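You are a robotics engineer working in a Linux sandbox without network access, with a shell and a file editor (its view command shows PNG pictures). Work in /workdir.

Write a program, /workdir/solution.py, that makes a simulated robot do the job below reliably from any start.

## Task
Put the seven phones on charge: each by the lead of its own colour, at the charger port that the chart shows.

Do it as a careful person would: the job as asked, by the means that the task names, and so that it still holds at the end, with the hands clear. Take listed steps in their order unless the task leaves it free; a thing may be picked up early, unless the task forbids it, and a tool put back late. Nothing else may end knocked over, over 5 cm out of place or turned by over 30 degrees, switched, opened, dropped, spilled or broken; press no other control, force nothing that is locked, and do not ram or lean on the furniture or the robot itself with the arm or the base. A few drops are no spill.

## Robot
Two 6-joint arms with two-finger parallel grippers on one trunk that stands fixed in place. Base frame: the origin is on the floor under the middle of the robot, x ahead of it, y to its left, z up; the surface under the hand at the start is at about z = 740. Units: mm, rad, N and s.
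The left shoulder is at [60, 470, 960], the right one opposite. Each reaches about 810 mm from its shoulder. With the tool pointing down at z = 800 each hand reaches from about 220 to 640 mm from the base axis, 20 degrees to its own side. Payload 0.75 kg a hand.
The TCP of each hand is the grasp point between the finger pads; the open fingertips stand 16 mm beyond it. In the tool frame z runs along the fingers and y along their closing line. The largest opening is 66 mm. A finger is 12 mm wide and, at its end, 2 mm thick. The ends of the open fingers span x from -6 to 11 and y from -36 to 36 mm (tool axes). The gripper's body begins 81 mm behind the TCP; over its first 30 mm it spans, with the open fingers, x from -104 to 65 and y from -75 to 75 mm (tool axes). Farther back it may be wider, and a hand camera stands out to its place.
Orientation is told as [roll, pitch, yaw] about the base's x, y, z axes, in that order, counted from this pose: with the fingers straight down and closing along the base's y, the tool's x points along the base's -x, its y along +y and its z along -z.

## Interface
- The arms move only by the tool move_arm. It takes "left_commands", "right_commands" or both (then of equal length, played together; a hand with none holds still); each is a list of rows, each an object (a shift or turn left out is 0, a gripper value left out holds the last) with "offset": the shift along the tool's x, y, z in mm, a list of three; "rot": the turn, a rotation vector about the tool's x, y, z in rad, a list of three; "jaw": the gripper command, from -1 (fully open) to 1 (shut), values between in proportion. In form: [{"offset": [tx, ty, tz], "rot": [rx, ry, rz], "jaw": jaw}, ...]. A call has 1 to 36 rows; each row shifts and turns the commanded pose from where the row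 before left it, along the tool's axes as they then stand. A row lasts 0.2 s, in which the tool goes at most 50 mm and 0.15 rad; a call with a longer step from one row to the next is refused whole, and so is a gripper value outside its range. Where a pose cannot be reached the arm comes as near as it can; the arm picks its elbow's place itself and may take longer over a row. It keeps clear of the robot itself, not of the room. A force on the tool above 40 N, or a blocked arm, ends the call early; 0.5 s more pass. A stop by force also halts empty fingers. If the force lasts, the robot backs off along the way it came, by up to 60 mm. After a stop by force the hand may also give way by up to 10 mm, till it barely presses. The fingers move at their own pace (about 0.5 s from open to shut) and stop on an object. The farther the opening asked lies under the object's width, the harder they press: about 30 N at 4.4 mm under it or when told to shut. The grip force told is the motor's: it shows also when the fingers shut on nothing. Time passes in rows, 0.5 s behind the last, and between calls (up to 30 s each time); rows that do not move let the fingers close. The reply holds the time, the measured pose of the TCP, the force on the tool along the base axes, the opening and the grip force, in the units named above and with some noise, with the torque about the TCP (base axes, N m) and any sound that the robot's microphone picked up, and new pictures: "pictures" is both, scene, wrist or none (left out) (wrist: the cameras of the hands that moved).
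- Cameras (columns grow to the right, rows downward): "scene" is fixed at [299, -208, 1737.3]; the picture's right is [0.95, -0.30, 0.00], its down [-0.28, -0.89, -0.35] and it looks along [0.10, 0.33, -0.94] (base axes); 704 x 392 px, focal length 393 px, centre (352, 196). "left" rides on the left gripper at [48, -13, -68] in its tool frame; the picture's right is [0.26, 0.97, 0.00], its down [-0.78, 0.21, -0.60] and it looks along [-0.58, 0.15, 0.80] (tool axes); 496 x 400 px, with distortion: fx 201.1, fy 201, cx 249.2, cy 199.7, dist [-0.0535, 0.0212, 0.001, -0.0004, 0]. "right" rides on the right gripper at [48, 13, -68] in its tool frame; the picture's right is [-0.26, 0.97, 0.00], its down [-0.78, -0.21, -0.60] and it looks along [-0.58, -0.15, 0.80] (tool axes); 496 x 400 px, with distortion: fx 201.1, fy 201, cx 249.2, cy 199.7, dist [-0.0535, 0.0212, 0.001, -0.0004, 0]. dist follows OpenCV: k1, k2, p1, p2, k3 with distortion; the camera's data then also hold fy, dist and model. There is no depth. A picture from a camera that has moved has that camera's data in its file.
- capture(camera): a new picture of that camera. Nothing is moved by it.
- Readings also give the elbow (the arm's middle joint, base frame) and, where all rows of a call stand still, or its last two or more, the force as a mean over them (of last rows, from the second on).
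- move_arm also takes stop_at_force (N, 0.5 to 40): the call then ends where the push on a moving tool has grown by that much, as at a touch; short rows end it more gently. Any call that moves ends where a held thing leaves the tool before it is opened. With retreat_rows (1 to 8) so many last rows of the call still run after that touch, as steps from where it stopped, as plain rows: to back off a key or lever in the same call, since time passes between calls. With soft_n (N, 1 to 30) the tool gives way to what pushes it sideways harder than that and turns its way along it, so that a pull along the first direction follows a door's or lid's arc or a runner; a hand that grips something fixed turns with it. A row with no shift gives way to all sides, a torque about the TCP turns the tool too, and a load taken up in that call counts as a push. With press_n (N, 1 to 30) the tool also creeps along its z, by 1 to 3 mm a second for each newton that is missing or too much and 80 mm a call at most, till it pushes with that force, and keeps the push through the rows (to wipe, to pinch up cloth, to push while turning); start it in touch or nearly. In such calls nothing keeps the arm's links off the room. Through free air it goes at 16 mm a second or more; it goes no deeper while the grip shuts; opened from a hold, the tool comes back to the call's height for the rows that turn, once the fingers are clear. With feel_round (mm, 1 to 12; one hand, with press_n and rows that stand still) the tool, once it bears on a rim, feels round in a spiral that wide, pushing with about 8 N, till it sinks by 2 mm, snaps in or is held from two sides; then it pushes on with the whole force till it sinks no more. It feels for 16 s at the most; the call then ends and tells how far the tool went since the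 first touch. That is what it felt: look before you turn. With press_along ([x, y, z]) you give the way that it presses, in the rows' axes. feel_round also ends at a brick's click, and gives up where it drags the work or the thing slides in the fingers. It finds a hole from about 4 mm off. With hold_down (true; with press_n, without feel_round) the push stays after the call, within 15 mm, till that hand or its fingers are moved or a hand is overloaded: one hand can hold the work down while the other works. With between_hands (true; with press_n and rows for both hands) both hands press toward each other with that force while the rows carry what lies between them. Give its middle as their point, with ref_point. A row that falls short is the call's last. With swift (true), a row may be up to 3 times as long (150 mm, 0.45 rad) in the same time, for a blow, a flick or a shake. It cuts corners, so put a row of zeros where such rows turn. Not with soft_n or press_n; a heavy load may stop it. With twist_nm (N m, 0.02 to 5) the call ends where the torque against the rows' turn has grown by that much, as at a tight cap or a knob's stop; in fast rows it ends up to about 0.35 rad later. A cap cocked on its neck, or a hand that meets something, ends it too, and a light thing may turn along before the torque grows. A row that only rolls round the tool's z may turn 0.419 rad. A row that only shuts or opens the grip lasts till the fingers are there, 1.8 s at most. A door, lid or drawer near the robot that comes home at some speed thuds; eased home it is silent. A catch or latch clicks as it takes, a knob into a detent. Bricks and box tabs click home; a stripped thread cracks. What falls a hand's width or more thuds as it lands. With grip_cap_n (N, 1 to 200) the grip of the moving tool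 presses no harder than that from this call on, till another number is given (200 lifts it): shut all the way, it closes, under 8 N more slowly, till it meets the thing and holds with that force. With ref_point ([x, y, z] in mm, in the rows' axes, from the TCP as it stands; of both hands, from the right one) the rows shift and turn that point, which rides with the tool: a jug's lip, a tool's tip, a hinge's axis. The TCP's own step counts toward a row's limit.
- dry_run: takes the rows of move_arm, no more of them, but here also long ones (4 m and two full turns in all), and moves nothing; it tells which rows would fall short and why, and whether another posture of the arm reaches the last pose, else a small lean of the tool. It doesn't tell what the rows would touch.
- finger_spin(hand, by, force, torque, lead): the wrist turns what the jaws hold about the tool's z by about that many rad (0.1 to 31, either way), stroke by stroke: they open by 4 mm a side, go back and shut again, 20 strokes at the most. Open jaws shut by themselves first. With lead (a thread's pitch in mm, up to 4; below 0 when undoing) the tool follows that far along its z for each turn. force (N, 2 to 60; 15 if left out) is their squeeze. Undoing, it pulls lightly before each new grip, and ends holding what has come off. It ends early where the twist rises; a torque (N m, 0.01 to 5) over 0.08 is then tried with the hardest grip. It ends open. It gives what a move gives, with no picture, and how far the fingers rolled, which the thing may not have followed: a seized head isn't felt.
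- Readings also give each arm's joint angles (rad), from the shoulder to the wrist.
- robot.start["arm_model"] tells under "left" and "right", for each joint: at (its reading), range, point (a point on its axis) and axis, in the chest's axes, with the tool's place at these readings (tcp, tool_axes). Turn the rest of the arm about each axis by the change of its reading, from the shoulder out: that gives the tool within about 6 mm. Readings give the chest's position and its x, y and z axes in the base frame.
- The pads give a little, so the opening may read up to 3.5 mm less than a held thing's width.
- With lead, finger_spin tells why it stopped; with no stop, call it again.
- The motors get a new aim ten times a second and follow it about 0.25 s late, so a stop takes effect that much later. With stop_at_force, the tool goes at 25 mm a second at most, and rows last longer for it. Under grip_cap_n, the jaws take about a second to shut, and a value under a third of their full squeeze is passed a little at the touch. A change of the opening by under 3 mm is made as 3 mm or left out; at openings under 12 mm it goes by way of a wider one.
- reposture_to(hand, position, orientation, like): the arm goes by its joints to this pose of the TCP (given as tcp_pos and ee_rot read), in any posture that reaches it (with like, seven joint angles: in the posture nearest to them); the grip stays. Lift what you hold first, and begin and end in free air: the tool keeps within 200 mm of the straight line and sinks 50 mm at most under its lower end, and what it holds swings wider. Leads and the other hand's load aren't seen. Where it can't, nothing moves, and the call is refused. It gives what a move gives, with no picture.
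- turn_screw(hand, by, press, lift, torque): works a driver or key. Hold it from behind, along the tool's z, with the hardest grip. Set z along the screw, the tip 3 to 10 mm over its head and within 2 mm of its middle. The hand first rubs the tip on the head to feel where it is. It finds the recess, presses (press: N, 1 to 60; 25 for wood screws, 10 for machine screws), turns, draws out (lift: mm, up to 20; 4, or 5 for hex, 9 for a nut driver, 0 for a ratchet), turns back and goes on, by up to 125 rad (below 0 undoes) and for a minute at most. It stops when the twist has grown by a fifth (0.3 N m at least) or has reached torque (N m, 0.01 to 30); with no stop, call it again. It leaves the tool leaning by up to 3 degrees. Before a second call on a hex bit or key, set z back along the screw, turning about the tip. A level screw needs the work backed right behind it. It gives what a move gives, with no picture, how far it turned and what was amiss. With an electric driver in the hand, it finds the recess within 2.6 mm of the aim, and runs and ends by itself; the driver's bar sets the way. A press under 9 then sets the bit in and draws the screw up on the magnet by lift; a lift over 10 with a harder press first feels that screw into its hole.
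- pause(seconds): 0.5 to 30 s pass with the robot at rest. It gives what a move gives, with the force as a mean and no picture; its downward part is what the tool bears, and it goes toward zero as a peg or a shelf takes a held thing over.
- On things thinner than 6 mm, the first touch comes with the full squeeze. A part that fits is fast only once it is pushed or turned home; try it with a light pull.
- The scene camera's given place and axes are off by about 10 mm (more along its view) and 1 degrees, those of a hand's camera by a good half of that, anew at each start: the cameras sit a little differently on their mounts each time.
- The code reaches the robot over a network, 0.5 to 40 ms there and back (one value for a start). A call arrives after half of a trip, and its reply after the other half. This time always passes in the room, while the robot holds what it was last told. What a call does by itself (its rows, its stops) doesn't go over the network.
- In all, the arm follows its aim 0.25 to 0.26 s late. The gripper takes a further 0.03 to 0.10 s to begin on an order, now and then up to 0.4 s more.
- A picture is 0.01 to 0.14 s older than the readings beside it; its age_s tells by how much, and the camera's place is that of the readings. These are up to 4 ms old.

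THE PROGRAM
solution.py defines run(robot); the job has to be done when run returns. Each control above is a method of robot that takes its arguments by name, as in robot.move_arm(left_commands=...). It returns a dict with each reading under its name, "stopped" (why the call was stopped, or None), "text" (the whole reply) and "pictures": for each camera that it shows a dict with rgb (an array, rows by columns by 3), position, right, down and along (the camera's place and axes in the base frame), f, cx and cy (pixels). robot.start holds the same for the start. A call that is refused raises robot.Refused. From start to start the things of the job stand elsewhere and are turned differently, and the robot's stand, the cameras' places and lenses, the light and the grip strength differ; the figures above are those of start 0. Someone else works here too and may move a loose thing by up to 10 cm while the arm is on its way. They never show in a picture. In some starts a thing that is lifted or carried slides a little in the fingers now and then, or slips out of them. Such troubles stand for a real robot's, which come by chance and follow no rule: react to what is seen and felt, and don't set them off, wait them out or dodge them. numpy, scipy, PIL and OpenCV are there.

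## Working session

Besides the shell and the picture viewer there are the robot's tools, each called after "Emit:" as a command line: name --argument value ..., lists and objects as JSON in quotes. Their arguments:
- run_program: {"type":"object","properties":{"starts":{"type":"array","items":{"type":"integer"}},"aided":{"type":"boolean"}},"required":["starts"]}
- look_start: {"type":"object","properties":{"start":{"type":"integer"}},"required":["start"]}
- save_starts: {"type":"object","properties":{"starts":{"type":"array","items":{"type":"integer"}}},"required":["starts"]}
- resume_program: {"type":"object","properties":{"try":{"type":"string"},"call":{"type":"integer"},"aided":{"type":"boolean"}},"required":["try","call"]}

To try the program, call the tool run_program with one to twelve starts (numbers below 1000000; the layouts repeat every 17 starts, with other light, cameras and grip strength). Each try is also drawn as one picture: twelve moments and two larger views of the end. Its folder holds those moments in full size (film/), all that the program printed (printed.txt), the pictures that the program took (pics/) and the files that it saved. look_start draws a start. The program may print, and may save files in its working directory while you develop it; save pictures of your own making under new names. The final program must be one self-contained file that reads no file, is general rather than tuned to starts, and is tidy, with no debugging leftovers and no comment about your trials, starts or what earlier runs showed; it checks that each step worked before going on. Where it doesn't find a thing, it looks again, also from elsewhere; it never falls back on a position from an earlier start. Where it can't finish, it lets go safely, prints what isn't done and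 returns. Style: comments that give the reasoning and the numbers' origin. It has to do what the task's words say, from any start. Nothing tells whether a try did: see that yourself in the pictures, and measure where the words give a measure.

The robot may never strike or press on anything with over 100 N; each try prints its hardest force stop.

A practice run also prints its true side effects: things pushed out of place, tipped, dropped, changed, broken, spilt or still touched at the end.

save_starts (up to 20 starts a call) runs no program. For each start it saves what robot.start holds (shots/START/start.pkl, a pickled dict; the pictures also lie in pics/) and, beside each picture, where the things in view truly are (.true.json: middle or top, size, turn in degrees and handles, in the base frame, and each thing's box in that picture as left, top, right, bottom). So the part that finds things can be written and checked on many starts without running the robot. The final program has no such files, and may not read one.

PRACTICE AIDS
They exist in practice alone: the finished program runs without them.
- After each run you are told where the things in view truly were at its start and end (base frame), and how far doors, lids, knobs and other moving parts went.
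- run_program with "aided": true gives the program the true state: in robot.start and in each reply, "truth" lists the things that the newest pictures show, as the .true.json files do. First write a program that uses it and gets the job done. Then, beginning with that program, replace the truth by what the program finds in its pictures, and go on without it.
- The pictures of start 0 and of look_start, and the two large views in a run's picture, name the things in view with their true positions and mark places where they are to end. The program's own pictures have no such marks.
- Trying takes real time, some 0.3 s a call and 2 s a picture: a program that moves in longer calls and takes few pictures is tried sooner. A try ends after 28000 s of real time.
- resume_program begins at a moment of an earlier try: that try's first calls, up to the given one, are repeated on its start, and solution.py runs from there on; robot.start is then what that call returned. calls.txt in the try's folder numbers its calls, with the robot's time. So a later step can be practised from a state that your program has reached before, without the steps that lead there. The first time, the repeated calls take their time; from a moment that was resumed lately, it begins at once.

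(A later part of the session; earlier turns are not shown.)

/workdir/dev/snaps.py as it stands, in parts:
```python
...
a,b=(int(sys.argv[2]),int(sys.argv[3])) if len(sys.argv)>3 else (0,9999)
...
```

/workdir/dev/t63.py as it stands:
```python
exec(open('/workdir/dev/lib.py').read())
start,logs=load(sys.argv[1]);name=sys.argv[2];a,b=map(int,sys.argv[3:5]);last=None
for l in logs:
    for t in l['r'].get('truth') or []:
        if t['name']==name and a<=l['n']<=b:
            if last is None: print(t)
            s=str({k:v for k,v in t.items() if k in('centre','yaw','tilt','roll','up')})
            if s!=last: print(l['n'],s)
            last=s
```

View /workdir/v/a.png

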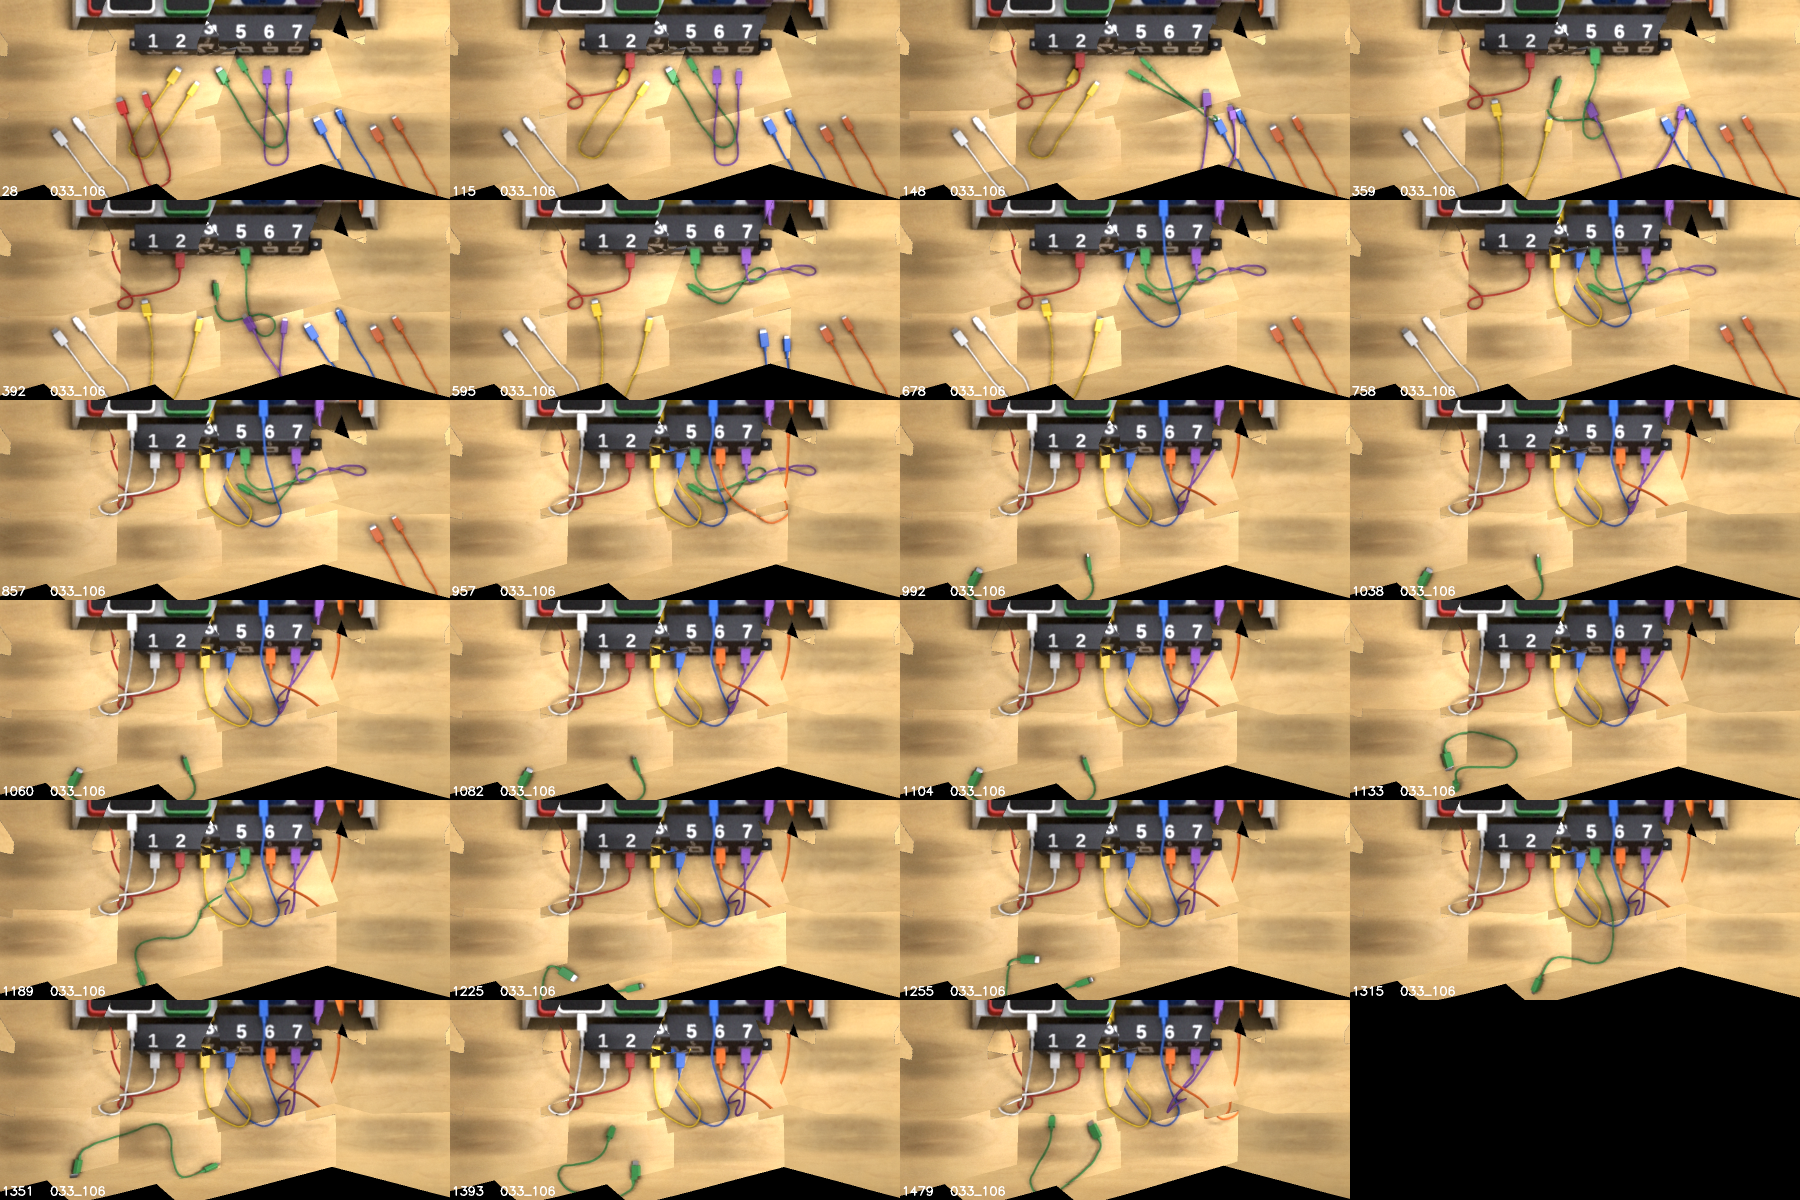

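```bash
cd /workdir && for s in 117 114 104 132 110 124 120 108 125 113; do echo "== $s"; grep -E '===== (relay)|TROUBLE|UNSEAT|BUG|beneath .*\(| relay | laying ' runs/033_start$s/notes.txt | grep -v '===== relay.*x$' | cut -c1-130; grep -E '^#[0-9]+ order' runs/033_start$s/notes.txt | awk '{printf "%s:%s ", $1,$3}'; echo; done
```

```text
== 117
#38 beneath (purple green) (purple yellow) (yellow green) (green purple) (blue purple) pinned bluen purplew greenn greenw purplen 
#149 beneath (purple green) (purple yellow) (yellow green) (green purple) (blue purple) pinned purplew greenn greenw purplen yello
#243 TROUBLE stopped in row 5 (left hand): the force on the tool passed its limit at 45 N (the readings are from after the stop); 
#259 TROUBLE the left hand stopped short
#319 beneath (purple green) (purple yellow) (yellow green) (green purple) (blue purple) pinned bluen purplew greenn greenw purplen
#321   relay green 2.25 [-162.5    26.59    2.  ] 10.60 16 left
#321   laying left 320 [-250.  340.    0.] -75.00 1.93
#356 beneath (yellow purple) (purple yellow) (blue purple) pinned purplen yelloww
#358   relay purple -3.77 [-192.88   65.84    2.  ] 5.76 0 left
#358   laying left 240 [-235.   60.    0.] -45.00 1.92
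#388 beneath (yellow purple) pinned yelloww yellown
#511 beneath (blue purple) pinned bluen
#512   relay blue -3.97 [-257.33 -179.28    2.  ] 66.72 0 right
#512   laying right 240 [-235. -300.    0.] 90.00 2.01
#520 TROUBLE the fingers did not shut on the blue cord alone
#537 beneath (blue purple) pinned bluen
#622 beneath (blue purple) pinned bluen
#711 beneath (blue purple) pinned bluen
#724 TROUBLE the fingers shut on something else than the plug alone
#805 beneath (blue red) (blue purple) pinned bluen
#806   relay blue -3.90 [-226.07 -214.99    2.  ] 6.93 0 right
#806   laying right 240 [-235. -240.    0.] 90.00 1.61
#38:red #149:white #319:green #356:purple #388:purple #511:blue #537:yellow #622:green #711:orange #805:blue #833:blue 
== 114
#33 beneath (purple blue) (green yellow) pinned purplen greenw
#115 beneath (purple blue) (green yellow) pinned purplen greenn greenw
#215 beneath (purple blue) pinned purplen
#318 beneath (purple blue) pinned purplen
#460 TROUBLE the left hand stopped short
#777 TROUBLE the fingers are too far forward for the plug to go home
#33:white #115:yellow #215:red #318:blue #403:purple #510:green #645:orange 
== 104
#48 beneath (yellow green) (green yellow) pinned greenn yelloww
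#49   relay green 1.51 [-172.84  106.66    2.  ] -8.84 2 left
#49   laying left 250 [-265.    0.    0.] -0.00 0.13
#79 beneath (yellow green) (purple yellow) pinned purplew yellown yelloww
#163 beneath (purple yellow) pinned purplew
#48:green #79:green #163:yellow #307:purple #444:red #527:white #609:blue #719:orange 
== 132
#38 beneath (green purple) pinned greenn greenw
#171 beneath (green purple) pinned greenn greenw
#273 beneath (green purple) pinned greenn greenw
#38:white #171:red #273:purple #393:yellow #493:green #623:blue #703:orange 
== 110
#35 beneath (green yellow) pinned greenw
#151 beneath (green yellow) pinned greenw
#249 beneath (blue green) pinned bluew
#351 beneath (blue green) pinned bluew
#431 beneath (blue green) pinned bluew
#570 TROUBLE stopped in row 5 (left hand): the force on the tool passed its limit at 40 N (the readings are from after the stop); 
#591 TROUBLE the plug is not where it was seen
#617 TROUBLE the fingers did not shut on the blue cord alone
#711   relay blue -3.93 [-169.91  -20.5     2.  ] 18.52 0 left
#711   laying left 240 [-235.  160.    0.] -90.00 1.64
#35:purple #151:yellow #249:red #351:white #431:green #533:blue #630:orange #710:blue #738:blue 
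== 124
#34 beneath (red white) (white red) pinned redw whiten
#35   relay white -3.96 [-253.21  198.15    2.  ] 41.06 0 left
#35   laying left 240 [-250.  140.    0.] -0.00 0.16
#66 beneath (red white) pinned redw
#165 beneath (yellow white) pinned
#308 beneath (yellow white) (purple blue) pinned purplen purplew
#309   relay purple 10.56 [-101.19  -83.11    2.  ] 75.62 18 left
#309   laying left 330 [-235.  140.    0.] -90.00 2.49
#353 beneath (yellow white) (yellow purple) (green purple) pinned greenw yelloww yellown
#437 beneath (yellow purple) (green purple) pinned greenw yelloww
#523 TROUBLE the plug is not to be seen
#535 beneath (yellow white) (yellow purple) (green purple) pinned yellown
#536   relay yellow 2.28 [-255.76   72.64    2.  ] 11.05 18 left
#536   laying left 330 [-250.  320.    0.] -75.00 1.62
#565 beneath (green purple) pinned
#838 ===== relay purple out
#838   laying right 330 [-235. -400.    0.] 90.00 1.68
#876   relay purple -3.93 [ -88.65 -282.32    2.  ] -83.10 0 right
#876   laying right 240 [-265. -340.    0.] -0.00 1.25
#34:white #66:white #165:blue #308:purple #353:red #437:purple #535:yellow #565:green #681:yellow #759:orange #838:purple #875:purple #903:purple 
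== 120
#34 beneath (green purple) (white red) pinned whiten greenn
#154 beneath (white red) pinned whiten
#269 beneath (white red) pinned whiten
#354 beneath (white red) pinned whiten
#437 beneath (white red) pinned whiten
#34:purple #154:green #269:blue #354:yellow #437:red #523:white #602:orange 
== 108
#50 beneath (red yellow) (yellow red) pinned redw yellown redn
#52   relay yellow -3.15 [-251.53  152.76    2.  ] -3.11 2 left
#52   laying left 250 [-265.   60.    0.] -0.00 1.14
#84 beneath (orange blue) (red yellow) (yellow red) pinned orangew yellown redn
#86   relay red -3.37 [-195.    101.54    2.  ] 23.37 0 left
#86   laying left 240 [-265.  200.    0.] -0.00 0.19
#304 beneath (orange blue) pinned orangen
#510 beneath (orange blue) pinned orangen
#50:yellow #84:red #114:red #199:white #304:green #421:purple #510:blue #629:yellow #715:orange 
== 125
#35 beneath (orange blue) (yellow red) (red yellow) pinned yellown redn orangew redw orangen
#37   relay yellow -2.60 [-280.09  127.06    2.  ] 89.16 4 left
#37   laying left 260 [-265.  200.    0.] -0.00 1.18
#45 TROUBLE the fingers did not shut on the yellow cord alone
#63 beneath (orange blue) (yellow red) (red yellow) pinned redw yellown orangen redn
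#65   relay red 4.57 [-200.31  119.51    2.  ] 53.88 2 left
#65   laying left 250 [-265.  200.    0.] -0.00 0.19
#97 beneath (orange blue) (yellow red) pinned yellown orangen yelloww
#182 beneath (orange blue) pinned orangen
#239 TROUBLE the fingers are 6.6 mm apart, which is not the plug's width
#291 beneath (orange blue) pinned orangen
#387 beneath (orange blue) pinned orangen
#473 beneath (orange blue) pinned orangen orangew
#35:yellow #63:red #97:red #182:white #291:green #387:purple #473:blue #580:orange #681:yellow 
== 113
#31 beneath (red yellow) pinned redn
#147 beneath (red yellow) pinned redn
#262 beneath (red yellow) pinned redn
#346 beneath (red yellow) pinned redn
#31:purple #147:green #262:blue #346:yellow #425:red #528:white #606:orange 
```

View /workdir/v/layouts.png

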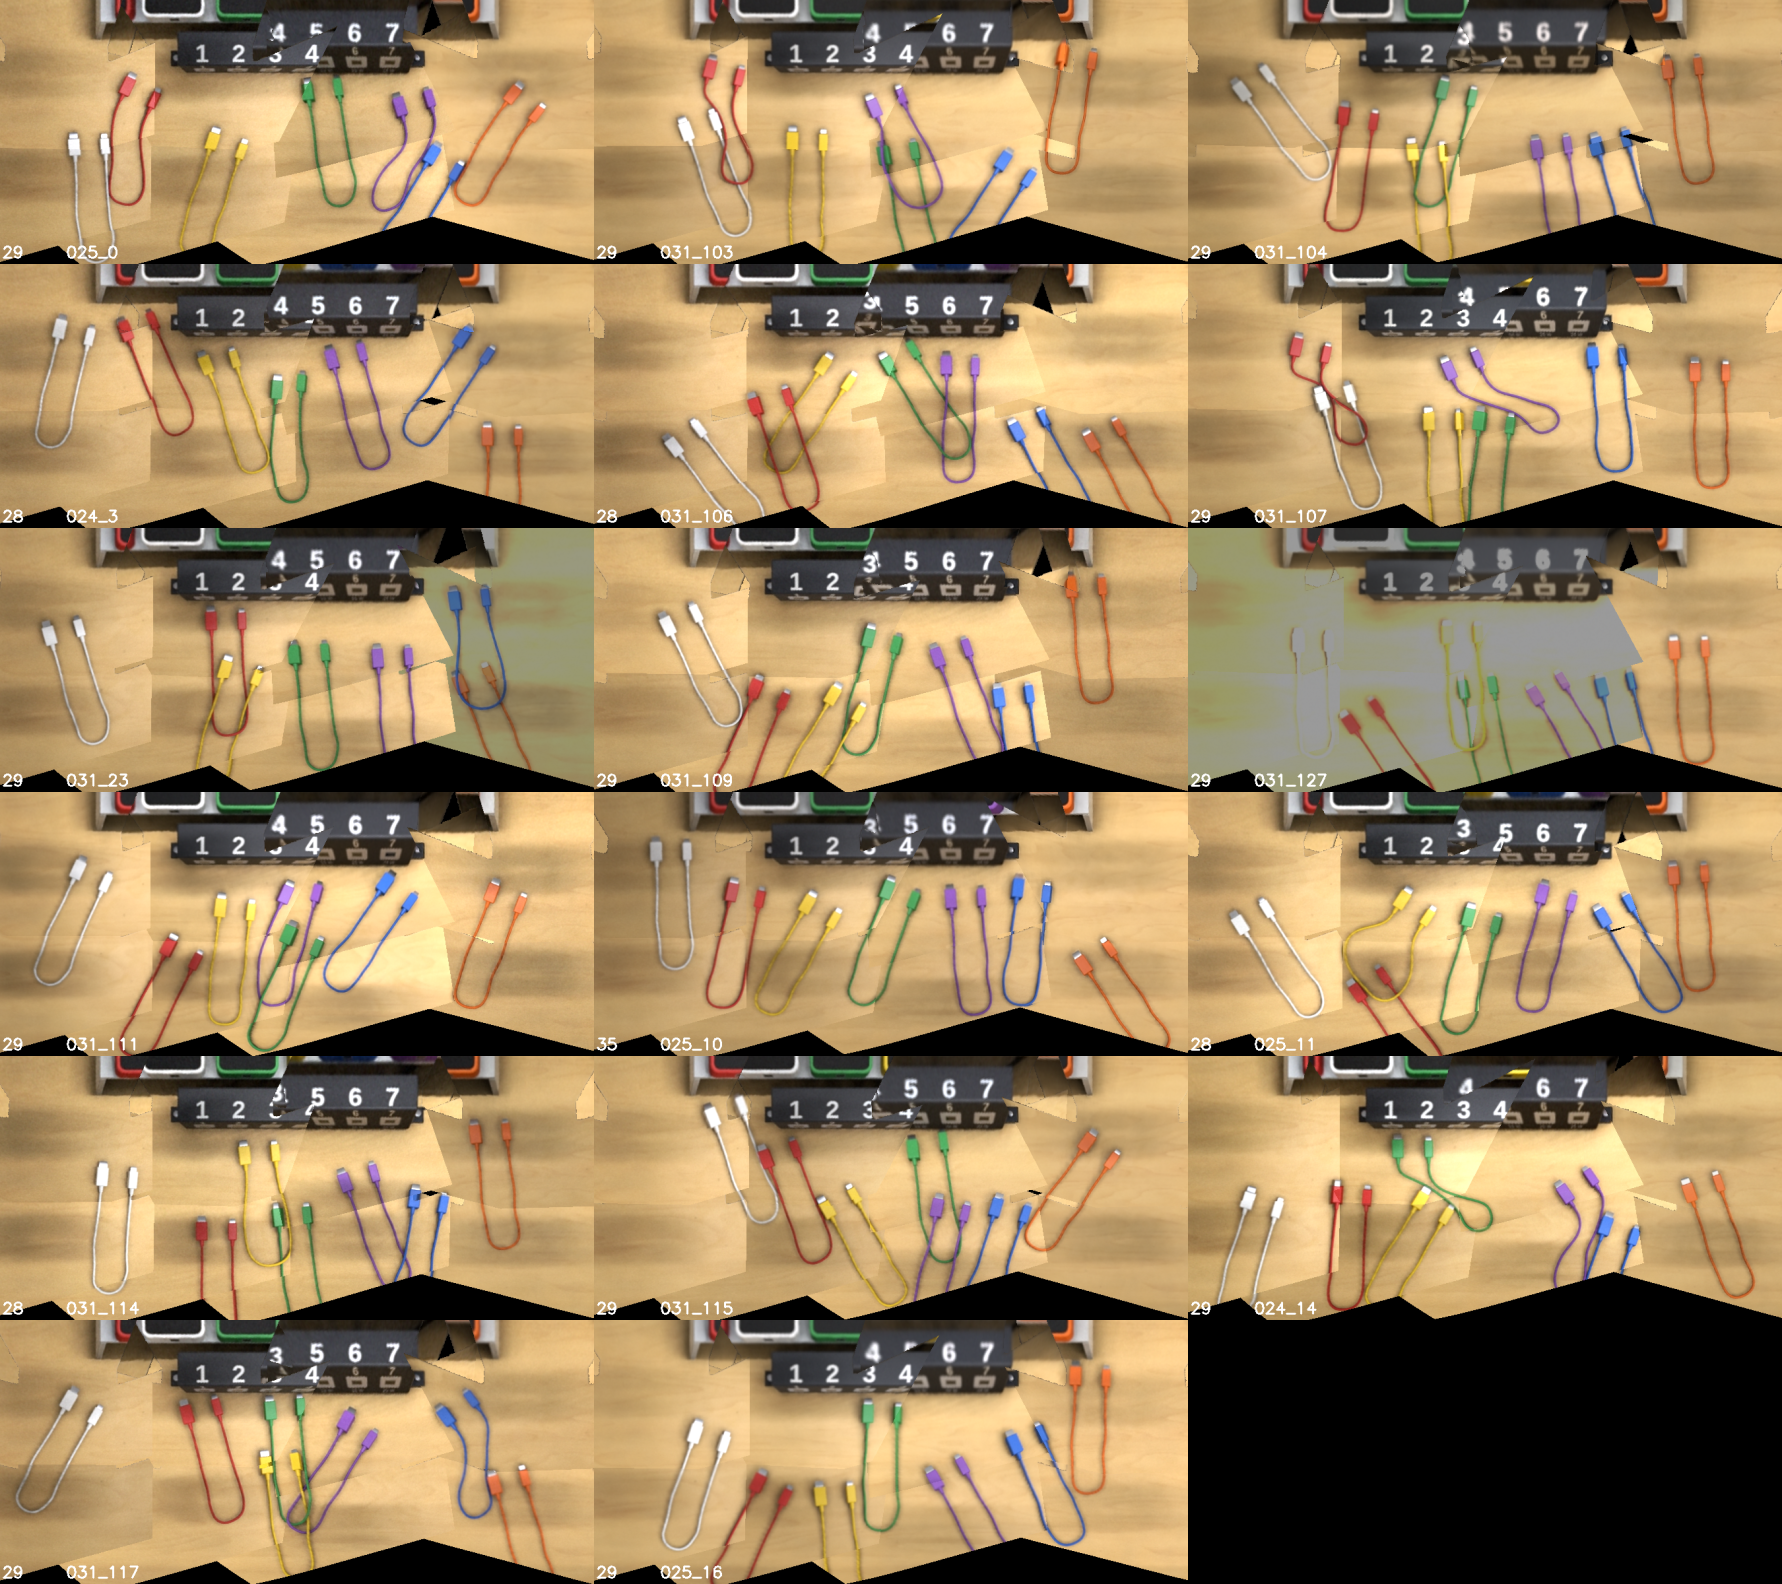

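```bash
cd /workdir && cat src/c_plugs.py; sed -n 95,213p src/a_geom.py
```

```text
# ---------------------------------------------------------------- colours and plugs

# The leads' colours in a picture that is balanced so that the table's wood reads WOOD.
WOOD = np.array([200.0, 165.0, 110.0])
COLOURS = {"red": (200, 64, 60), "white": (237, 237, 237), "green": (76, 156, 88), "yellow": (226, 192, 62),
           "blue": (68, 108, 195), "purple": (135, 88, 174), "orange": (228, 116, 58)}


def tint(rgb):
    """Place on the colour wheel, the same in light and shade."""
    r, g, b = np.moveaxis(np.asarray(rgb, np.float32), -1, 0)
    return np.stack([r - g, (r + g - 2 * b) / 3 ** 0.5], -1) / (r + g + b + 10)[..., None]


def wood_in(picture):
    """The table's colour in this picture, or None if little of it shows."""
    r, g, b = picture.rgb.reshape(-1, 3).T
    wood = (r > 0.98 * g) & (r < 1.45 * g) & (g > 1.2 * b) & (g < 2 * b) & (b > 35)
    if wood.mean() < 0.1:
        return None
    # Overexposed, the wood has only its blue left to tell how bright it is.
    colour = np.median(picture.rgb.reshape(-1, 3)[wood], 0)
    return np.where(colour < CLIPPED, colour, WOOD * colour[2] / WOOD[2])


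def unlikeness(picture, rgb, palest=0.72, deepest=1.5, brightest=1.1):
    """How far each pixel lies from a colour. Sheen pales that and shade deepens it, along a ray on the wheel."""
    # A clipped channel may be as bright as this colour would have it, going by the other channels.
    mended, spoilt = picture.balanced.copy(), picture.value >= CLIPPED
    pixels, sound = mended[spoilt], picture.rgb[spoilt] < CLIPPED
    light = np.minimum((pixels * sound).sum(1) / (sound @ rgb + 1e-6), brightest)
    mended[spoilt] = np.maximum(pixels, ~sound * np.outer(light, rgb))
    here, ray = tint(mended), tint(rgb)
    depth = np.clip(here @ ray / (ray @ ray + 1e-6), palest, deepest)
    return np.hypot(here[..., 0] - depth * ray[0], here[..., 1] - depth * ray[1])


def likeness(picture, colour):
    """From -1 to 1: how surely each pixel has this colour."""
    if not picture.likeness:
        distances = {name: unlikeness(picture, rgb) for name, rgb in COLOURS.items()}
        distances["wood"] = unlikeness(picture, WOOD, 0.85, 1.2, 1.4)
        for name, rgb in COLOURS.items():
            margin = np.min([far for rival, far in distances.items() if rival != name], 0) - distances[name]
            # Black things have any tint, and bare metal has that of white.
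            lit = (picture.balanced.max(-1) / max(rgb) - (0.45 if name == "white" else 0.25)) / 0.1
            picture.likeness[name] = np.clip(np.minimum(margin / 0.05, lit), -1, 1).astype(np.float32)
    return picture.likeness[colour]


def lead_likeness(picture, colour):
    """The same, less what only passes for this lead: bare tongues, and other leads' rims blurred into the wood."""
    like = likeness(picture, colour).copy()
    rims = {"orange": ["red"], "purple": ["blue"], "white": ["blue", "purple", "green"], "yellow": ["green"]}
    for other in rims.get(colour, []):
        like[cv2.dilate(likeness(picture, other), np.ones((5, 5))) > np.maximum(like - 0.9, -0.3)] = -1
    if colour == "white":
        _, labels, boxes, _ = cv2.connectedComponentsWithStats((like > 0).astype(np.uint8))
        like[(boxes[:, 2:4].max(1) < 18)[labels]] = -1
    return like


# A plug's frame: the origin is where the tongue leaves the body, x runs out along the tongue.
# The bodies are boxes with rounded edges; sizes in mm as measured in pictures.
Plug = namedtuple("Plug", "name length width height tongue tip_width tip_height")
WIDE = Plug("wide", 27.3, 16.4, 8.75, 9.0, 12.0, 2.7)
NARROW = Plug("narrow", 25.5, 12.7, 8.0, 6.5, 8.3, 0.7)
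BARE = Plug("bare", 0.0, 4.0, 4.0, 0.0, 0.0, 0.0)  # a spot on the cord, for taking hold there
ROOT, TIP = 1, 2  # tags of the edges where the tongue comes into view and where it ends
ROUNDING, SLEEVE, CORD = 1.15, 10.0, 390.0  # edge radius; lengths of the cord's sleeves and of the cord


def corners(low, high):
    return np.array([[x, y, z] for x in (low[0], high[0]) for y in (low[1], high[1]) for z in (low[2], high[2])], float)


def body_corners(plug, grown=0.0):
    half = np.array([0, plug.width / 2, plug.height / 2]) + grown
    return corners(-half - plug.length * X, half)


def plug_outline(plug, eye, without=None):
    """The outline as seen from `eye` (plug frame), less where the cord crosses it and less one tag."""
    edges, axes = Edges(), np.eye(3)
    half = np.array([plug.length, plug.width, plug.height]) / 2 - ROUNDING
    for a, b, c in ((0, 1, 2), (1, 2, 0), (2, 0, 1)):
        for s, t in ((1, 1), (1, -1), (-1, 1), (-1, -1)):
            core = s * half[b] * axes[b] + t * half[c] * axes[c] - plug.length / 2 * X
            view = (eye - core) * (1 - axes[a])
            lean = ROUNDING / max(np.linalg.norm(view), ROUNDING)
            for side in (1, -1):
                out = lean * unit(view) + side * np.sqrt(1 - lean ** 2) * np.cross(axes[a], unit(view))
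                if out[b] * s > 0 and out[c] * t > 0:
                    middle, reach = core + ROUNDING * out, (half[a] - 0.3) * axes[a]
                    edges.line(middle - reach, middle + reach, -out, int(2 * half[a]))
    tip, half = np.array([plug.tongue, 0, plug.tip_height / 2]), plug.tip_width / 2
    # Seen flatly from behind, the body hides the whole tongue.
    sight = tip + (eye - tip) * (plug.height / 2 - tip[2]) / max(eye[2] - tip[2], 1)
    if sight[0] > 0.7:
        edges.tags[(edges.points[:, 0] > -ROUNDING) & (abs(edges.points[:, 1] - sight[1]) < half)] = ROOT
        edges.line(tip - 0.9 * half * Y, tip + 0.9 * half * Y, -X, int(2 * half), tag=TIP)
    rays = unit(eye - edges.points)
    cord = np.outer(np.linspace(-plug.length - SLEEVE - 10, -plug.length - 1, 12), X)
    apart = np.linalg.norm(np.cross(cord[:, None] - edges.points, rays), axis=2).min(0)
    edges.rows = edges.rows[(apart > 4) & (edges.tags != without)]
    return edges


def fit_plug(picture, camera, colour, plug, guess, prior, reach=4.0, hidden=None):
    """Refines a plug's pose in the frame that `camera` is given in."""
    hidden = cv2.dilate(picture.fingers if hidden is None else hidden, np.ones((3, 3)), iterations=2)

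    def eye(pose):
        return pose.inv() @ camera

    def usable(_camera, _edges, uv):
        return sample(hidden, uv) == 0

    # The colour's likeness pulls in from afar; the picture's own edges are then more exact.
    like = 50 * cv2.GaussianBlur(likeness(picture, colour), (0, 0), 1)
    fits = []
    # A bright tongue passes for part of a white body, a dull one does not; both are tried.
    for vague, exact in ((TIP, None), (ROOT, None)) if colour == "white" else ((TIP, TIP),):
        pose = guess
        for image, reaches, without in ((like, (reach, reach), vague), (like, (3, 2), vague),
                                        (picture.balanced, (1.5, 1.5, 1.2), exact)):
            views = [(picture, image, plug_outline(plug, eye(pose).p, without), usable)]
            fit = fit_edges(views, guess, prior, reaches, pose, eye, faint=6.0, bloom=0.15)
            pose = fit.pose
        fits.append(fit)
    return max(fits, key=lambda fit: fit.share)


def overspill(picture, camera, colour, plug, pose):
    """Along what part of the outline the colour goes on outside it, as when one face passes for the body."""
    eye = pose.inv() @ camera
    uv, inward, _ = plug_outline(plug, eye.p).project(picture, eye)
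    return (sample(likeness(picture, colour), uv - 3 * inward) > 0).mean()


class Sighting(namedtuple("Sighting", "score plug pose")):
    @property
    def middle(self):
        return self.pose(-self.plug.length / 2 * X)


def match_body(patch, colour, slant):
    """Score and pose of a plug's middle in a top view of likeness, 1 px to the mm, about its centre."""
    plug = Plug("either", *(np.add(WIDE[1:], NARROW[1:]) / 2))
    matches = []
    for heading in np.arange(0, 360, 10) * DEG:
        pose = Pose(turn(heading * Z)) @ Pose(p=plug.length / 2 * X)

        def shape(points):
            flat = pose(points)[:, :2] - points[:, 2:] * slant
            hull = cv2.convexHull(np.round(8 * (flat[:, ::-1] + 45)).astype(np.int32))
            return cv2.fillConvexPoly(np.zeros((91, 91), np.uint8), hull, 1, shift=3) > 0

        body, rim = shape(body_corners(plug, -1.0)), shape(body_corners(plug, 3.0))
        # The cord tells the back from the front.
        cord = shape(corners([-plug.length - SLEEVE - 5, -1, -1], [-plug.length, 1, 1])) & ~body
        rim &= ~shape(body_corners(plug, 1.0)) & ~shape(corners([-plug.length - SLEEVE, -4, -3], [0, 4, 3]))
        if colour == "white":
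            rim &= ~shape(corners([0, -6, -2], [plug.tongue, 6, 2]))
        kernel = 0.45 * body / body.sum() - 0.4 * rim / rim.sum() + 0.15 * cord / max(cord.sum(), 1)
        score = cv2.matchTemplate(patch, kernel.astype(np.float32), cv2.TM_CCORR)
        i, j = np.unravel_index(np.argmax(score), score.shape)
        matches.append((float(score[i, j]), Pose(pose.R, [i - 15, j - 15, 0])))
    return max(matches, key=lambda match: match[0])


def table_view(picture, camera, points, steep):
    """Pixels of points on the table, and which of them show, at an elevation whose sine is over `steep`."""
    uv = picture.pixels(camera.inv()(points))
    rays = camera.p - points
    return uv, (picture.inside(uv) & (sample(picture.fingers, uv) == 0) & (unit(rays)[..., 2] > steep)
                & (np.linalg.norm(rays, axis=-1) < 380) & ~on_station(camera.p, points))


def shows(picture, camera, colour, plug, pose):
    """Whether the plug's colour fills most of what should show of its top."""
    top = np.mgrid[2 - plug.length:-2:10j, -4:4:5j, 3:4].reshape(3, -1).T
    uv = picture.pixels(camera.inv()(pose(top)))
    uv = uv[picture.inside(uv) & (sample(picture.fingers, uv) == 0)]
    return len(uv) > 0 and (sample(likeness(picture, colour), uv) > 0).mean() > 0.4


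def spot_plugs(picture, camera, colour, kinds, around, level, covered):
    """Plugs of this colour within 170 mm of `around`, best first, on the table or the charger's top."""
    low = around - 170
    x, y = np.mgrid[:340, :340]
    ground = np.stack([x + low[0], y + low[1], np.full(x.shape, level + 4.0)], -1)
    # Flatter than 20 degrees, or from afar, a plug is too few pixels to judge.
    uv, seen = table_view(picture, camera, ground, steep=0.33)
    seen &= sample(covered, uv) == 0
    if level:
        seen &= (ground[..., 0] > -25) & (abs(ground[..., 1]) < CHARGER_HALF + 15)
    like = np.pad(sample(likeness(picture, colour), uv) * seen, 70)
    # Cords are 4 mm thick and vanish under this opening; bodies do not.
    lumps = cv2.morphologyEx((like > 0).astype(np.uint8), cv2.MORPH_OPEN, cv2.getStructuringElement(2, (9, 9)))
    sightings = []
    for _ in range(8):
        if not lumps.any():
            break
        i, j = np.unravel_index(np.argmax(cv2.blur(lumps.astype(np.float32), (15, 15)) * lumps), lumps.shape)
        middle = np.array([low[0] + i - 70, low[1] + j - 70, level + 4.0])
        ray = camera.p - middle
        score, match = match_body(like[i - 60:i + 61, j - 60:j + 61], colour, ray[:2] / ray[2])
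        cv2.circle(lumps, (int(j), int(i)), 12, 0, -1)
        cv2.circle(lumps, (int(j + match.p[1]), int(i + match.p[0])), 20, 0, -1)
        if score > 0.55:
            # Colour bleeds too much to tell the two kinds apart; their edges do it.
            fits = {plug: fit_plug(picture, camera, colour, plug, match.shifted(middle) @ Pose(p=plug.length / 2 * X),
                                   spread(3, 3, 1, 3 * DEG, 3 * DEG, 10 * DEG)) for plug in kinds}
            plug = max(fits, key=lambda kind: fits[kind].share)
            sightings.append(Sighting((score + fits[plug].share) / 2, plug, fits[plug].pose))
    # One body also matches, less well, when it is taken the wrong way round or half off.
    sightings.sort(key=lambda sighting: -sighting.score)
    return [one for k, one in enumerate(sightings) if one.score > 0.55
            and all(np.linalg.norm(one.middle - better.middle) > 14 for better in sightings[:k])]


def trace_cord(picture, camera, colour, start, headings):
    """The way of a cord over the table, in 5 mm steps, from a point on it for as far as it shows.

    A beam search keeps the smooth ways that stay on the cord's colour; so it goes straight on at crossings.
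    """
    # A step on the cord gains 1, one on bare wood loses 0.7, and one where it may be hidden loses little.
    hidden = picture.fingers | (np.max([likeness(picture, other) for other in COLOURS], 0) > 0)
    gains = np.clip(lead_likeness(picture, colour) + 0.3, np.where(hidden, -0.1, -0.7), 1).astype(np.float32)
    gains[[0, -1]] = gains[:, [0, -1]] = -0.1
    start = camera.p + (start - camera.p) * (camera.p[2] - 2) / (camera.p[2] - start[2])
    bends = np.arange(-24, 25, 8) * DEG
    paths, scores = np.tile(start, (len(headings), 1, 1)), np.zeros(len(headings))
    best = 0, paths[0]
    for _ in range(int(CORD / 5)):
        parent = np.repeat(np.arange(len(paths)), len(bends))
        headings = (headings[:, None] + bends).ravel()
        heads = paths[parent, -1] + 5 * np.c_[np.cos(headings), np.sin(headings), 0 * headings]
        walked = (np.linalg.norm(paths[parent] - heads[:, None], axis=2) < 4).any(1)
        gain = np.where(walked, -0.5, sample(gains, picture.pixels(camera.inv()(heads))))
        scores = scores[parent] + gain - 2 * np.resize(bends, len(heads)) ** 2
        ranked = np.argsort(-scores)
        _, firsts = np.unique(np.c_[heads[:, :2] / 2, headings / 0.2][ranked].round(), axis=0, return_index=True)
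        keep = ranked[np.sort(firsts)[:300]]
        paths = np.concatenate([paths[parent[keep]], heads[keep, None]], 1)
        headings, scores = headings[keep], scores[keep]
        if scores[0] > best[0]:
            best = scores[0], paths[0]
    return best[1]


def crossings(picture, camera, colour, way, other):
    """The millimetres along a lead's way at which another lead shows in its stead."""
    fine = np.linspace(way[:-1], way[1:], 5, endpoint=False, axis=1).reshape(-1, 3)
    across = np.cross(Z, unit(np.gradient(fine, axis=0)))
    uv = picture.pixels(camera.inv()(fine + np.array([0, -1, 1])[:, None, None] * across))
    gone = sample(likeness(picture, colour), uv).max(0) < 0
    gone &= picture.inside(uv[0]) & (sample(picture.fingers, uv[0]) == 0)
    return np.flatnonzero(gone & (sample(lead_likeness(picture, other), uv[0]) > 0.2))
        """Mask of the pixels that these convex solids (camera-frame corners) cover."""
        mask = np.zeros(self.value.shape, np.uint8)
        for corners in solids:
            hull = cv2.convexHull((corners[:, :2] / np.maximum(corners[:, 2:], 1)).astype(np.float32))[:, 0]
            rim = np.concatenate([np.linspace(a, b, 12) for a, b in zip(hull, np.roll(hull, -1, 0))])
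            rim /= np.maximum(1, np.linalg.norm(rim, axis=1, keepdims=True) / 1.9)
            uv = self.pixels(10 * np.c_[rim, np.ones(len(rim))])
            cv2.fillPoly(mask, [np.round(8 * uv).astype(np.int32)], 1, shift=3)
        return mask

    def inside(self, uv, margin=3):
        return ((uv > margin) & (uv < np.array(self.value.shape[::-1]) - 1 - margin)).all(-1)


def sample(image, uv, border=cv2.BORDER_REPLICATE):
    """The image at any array of pixel places."""
    flat = uv.reshape(-1, 2)
    grid = np.resize(flat, (len(flat) // 1024 + 1, 1024, 2)).astype(np.float32)
    values = cv2.remap(image, grid, None, cv2.INTER_LINEAR, borderMode=border)
    return values.reshape((-1,) + image.shape[2:])[:len(flat)].reshape(uv.shape[:-1] + image.shape[2:])


def find_edges(image, uv, normal, reach):
    """Nearest strong edge along each normal: its offset (px) and contrast.

    In a grey image only a rise counts; in a colour image any change does.
    """
    steps = np.arange(-reach - 1.5, reach + 1.6, 0.5)
    line = uv[:, None] + steps[:, None] * normal[:, None]
    across = (normal[:, ::-1] * [1, -1])[:, None]
    profile = sum(sample(image, line + s * across) for s in (-1, 0, 1)) / 3
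    rise = profile[:, 4:] + profile[:, 3:-1] - profile[:, 1:-3] - profile[:, :-4]
    if image.ndim == 3:
        rise = np.linalg.norm(rise, axis=2)
    at = steps[2:-2]
    peak = (rise[:, 1:-1] >= rise[:, :-2]) & (rise[:, 1:-1] > rise[:, 2:])
    best = np.argmax(peak * rise[:, 1:-1] / (1 + (at[1:-1] / reach) ** 2), 1) + 1
    n = np.arange(len(uv))
    a, b, c = rise[n, best - 1], rise[n, best], rise[n, best + 1]
    offset = at[best] + 0.25 * (a - c) / np.minimum(a - 2 * b + c, -1e-6)
    found = peak[n, best - 1] & (b > 0)
    return np.where(found, offset, 0), np.where(found, b / 2, 0)


class Edges:
    """Points on a thing's edges, each with the edge's direction and its brighter side."""

    def __init__(self):
        self.rows = np.zeros((0, 14))

    def line(self, a, b, bright, count, face=(0, 0, 0), room=50.0, tag=0):
        """face: the surface's normal; room: mm to the next edge, which blurs into this one."""
        a, b = np.array(a, float), np.array(b, float)
        rows = [np.r_[a + (b - a) * t, unit(b - a), unit(np.array(bright, float)), face, room, tag]
                for t in (np.arange(count) + 0.5) / count]
        self.rows = np.vstack([self.rows, rows])

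    @property
    def points(self):
        return self.rows[:, :3]

    @property
    def tags(self):
        return self.rows[:, 13]

    def project(self, picture, camera):
        """Pixels, normals toward the bright side, and which edges face the camera large enough."""
        view = camera.inv()
        uv = picture.pixels(view(self.points))
        along = unit(picture.pixels(view(self.points + 0.1 * self.rows[:, 3:6])) - uv)
        normal = along[:, ::-1] * [1, -1]
        scale = 10 * ((picture.pixels(view(self.points + 0.1 * self.rows[:, 6:9])) - uv) * normal).sum(1)
        face = self.rows[:, 9:12]
        facing = ((unit(camera.p - self.points) * face).sum(1) > 0.2) | ~face.any(1)
        shown = picture.inside(uv) & facing & (abs(scale) * self.rows[:, 12] > 2)
        return uv, normal * np.sign(scale)[:, None], shown


# information: what the pictures say of the pose; seated: tags of the edges that sit right;
# share: their part of all edges that should show.
Fit = namedtuple("Fit", "pose information seated share")


def fit_edges(views, guess, prior, reaches, start=None, eye=lambda pose: pose, faint=4.0, bloom=0.2, glare=False):
    """Finds the pose that puts a thing's edges onto those in the pictures.

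    views: (picture, image, edges, usable); usable(camera, edges, uv) says what is not hidden.
    eye(pose) is the camera in the thing's frame; prior is the information in the guess.
    """
    pose = start or guess
    for reach in reaches:
        information, pull, seated, count = np.zeros((6, 6)), np.zeros(6), [], 0
        for picture, image, edges, usable in views:
            uv, normal, shown = edges.project(picture, eye(pose))
            if usable:
                shown &= usable(eye(pose), edges, uv)
            if shown.sum() < 3:
                continue
            points, normal = edges.points[shown], normal[shown]
            offset, contrast = find_edges(image, uv[shown], normal, reach)
            # Overexposed parts spread into their dark neighbours, all by about the same amount.
            glaring = sample(picture.value, uv[shown] + 1.5 * normal) >= CLIPPED
            if glare and glaring.sum() > 40:
                offset -= glaring * min(np.median(offset[glaring]) + 0.2, 0)
            J = slopes(lambda step: (picture.pixels(eye(pose.moved(step)).inv()(points)) * normal).sum(1), 6)
            # Neighbouring points share their errors, so each counts as good to half a pixel only.
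            weight = (contrast > faint) * np.minimum(1, contrast / (4 * faint)) / (1 + (offset / (0.3 * reach)) ** 2)
            weight /= max(0.5, 0.25 * reach) ** 2
            # Blur makes bright parts look fatter: each kind of edge may be off as a whole.
            kinds = edges.tags[shown][:, None] == np.unique(edges.tags)
            A = np.c_[J, offset, kinds]
            N = A.T @ (A * weight[:, None])
            N = N[:7, :7] - N[:7, 7:] @ np.linalg.solve(N[7:, 7:] + spread([bloom] * kinds.shape[1]), N[7:, :7])
            information += N[:6, :6]
            pull += N[:6, 6]
            count += shown.sum()
            seated += list(edges.tags[shown][(contrast > 2 * faint) & (abs(offset) < 0.6)])
        pose = pose.moved(np.linalg.solve(information + prior, pull - prior @ pose.minus(guess)))
    return Fit(pose, information, np.array(seated), len(seated) / max(count, 1))
```

```bash
cd /workdir && cat dev/snaps.py; python dev/snaps.py 033_111 1105 1200 8; cp v/a.png v/b.png; python dev/snaps.py 033_106 245 345 8; python - <<'EOF'
import cv2,numpy as np
a=cv2.imread('/workdir/v/b.png');b=cv2.imread('/workdir/v/a.png');print(a.shape,b.shape)
im=np.vstack([a,b]);cv2.imwrite('/workdir/v/a.png',cv2.resize(im,None,fx=.7,fy=.7,interpolation=cv2.INTER_AREA))
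EOF
python dev/t63.py 033_106 'narrow green plug' 200 350 | awk 'NR%3==0' | head -40
```

```text
import sys,glob,cv2,numpy as np
run=glob.glob('/workdir/runs/'+sys.argv[1].replace('_','_start'))[0]
a,b=(int(sys.argv[2]),int(sys.argv[3])) if len(sys.argv)>3 else (0,9999)
ims=[cv2.imread(f) for f in sorted(glob.glob(run+'/snaps/*.png')) if a<=int(f.split('/')[-1][:4])<=b]
cols=int(sys.argv[4]) if len(sys.argv)>4 else 6
while len(ims)%cols: ims.append(np.zeros_like(ims[0]))
cv2.imwrite('/workdir/v/a.png',np.vstack([np.hstack(ims[i:i+cols]) for i in range(0,len(ims),cols)]))
(600, 2400, 3) (600, 2400, 3)
209 {'centre': [492.0, 98.0, 746.0], 'yaw': -54.0, 'tilt': 90}
212 {'centre': [488.0, 98.0, 747.0], 'yaw': 47.0, 'tilt': 91}
215 {'centre': [393.0, 49.0, 759.0], 'yaw': -9.0, 'tilt': 91}
218 {'centre': [384.0, 58.0, 751.0], 'yaw': -163.0, 'tilt': 62}
231 {'centre': [407.0, 77.0, 781.0], 'yaw': -177.0, 'tilt': 59}
236 {'centre': [442.0, 76.0, 748.0], 'yaw': -111.0, 'tilt': 88}
239 {'centre': [442.0, 76.0, 748.0], 'yaw': -110.0, 'tilt': 88}
242 {'centre': [444.0, 76.0, 748.0], 'yaw': -111.0, 'tilt': 88}
250 {'centre': [450.0, 77.0, 748.0], 'yaw': -113.0, 'tilt': 88}
267 {'centre': [452.0, 89.0, 748.0], 'yaw': -97.0, 'tilt': 89}
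270 {'centre': [428.0, 159.0, 748.0], 'yaw': -108.0, 'tilt': 90}
283 {'centre': [504.0, 225.0, 819.0], 'yaw': -92.0, 'tilt': 89}
286 {'centre': [528.0, 223.0, 795.0], 'yaw': -92.0, 'tilt': 88}
289 {'centre': [538.0, 223.0, 794.0], 'yaw': -93.0, 'tilt': 88}
292 {'centre': [541.0, 224.0, 794.0], 'yaw': -93.0, 'tilt': 88}
295 {'centre': [544.0, 224.0, 794.0], 'yaw': -93.0, 'tilt': 88}
298 {'centre': [544.0, 224.0, 795.0], 'yaw': 156.0, 'tilt': 88}
303 {'centre': [544.0, 224.0, 795.0], 'yaw': 162.0, 'tilt': 88}
306 {'centre': [544.0, 224.0, 795.0], 'yaw': 165.0, 'tilt': 88}
309 {'centre': [544.0, 223.0, 794.0], 'yaw': 173.0, 'tilt': 88}
312 {'centre': [510.0, 231.0, 814.0], 'yaw': 170.0, 'tilt': 88}
315 {'centre': [432.0, 202.0, 763.0], 'yaw': 89.0, 'tilt': 90}
328 {'centre': [435.0, 209.0, 815.0], 'yaw': 168.0, 'tilt': 77}
331 {'centre': [431.0, 181.0, 769.0], 'yaw': 109.0, 'tilt': 81}
344 {'centre': [431.0, 205.0, 813.0], 'yaw': 172.0, 'tilt': 80}
347 {'centre': [450.0, 169.0, 766.0], 'yaw': 104.0, 'tilt': 83}
```

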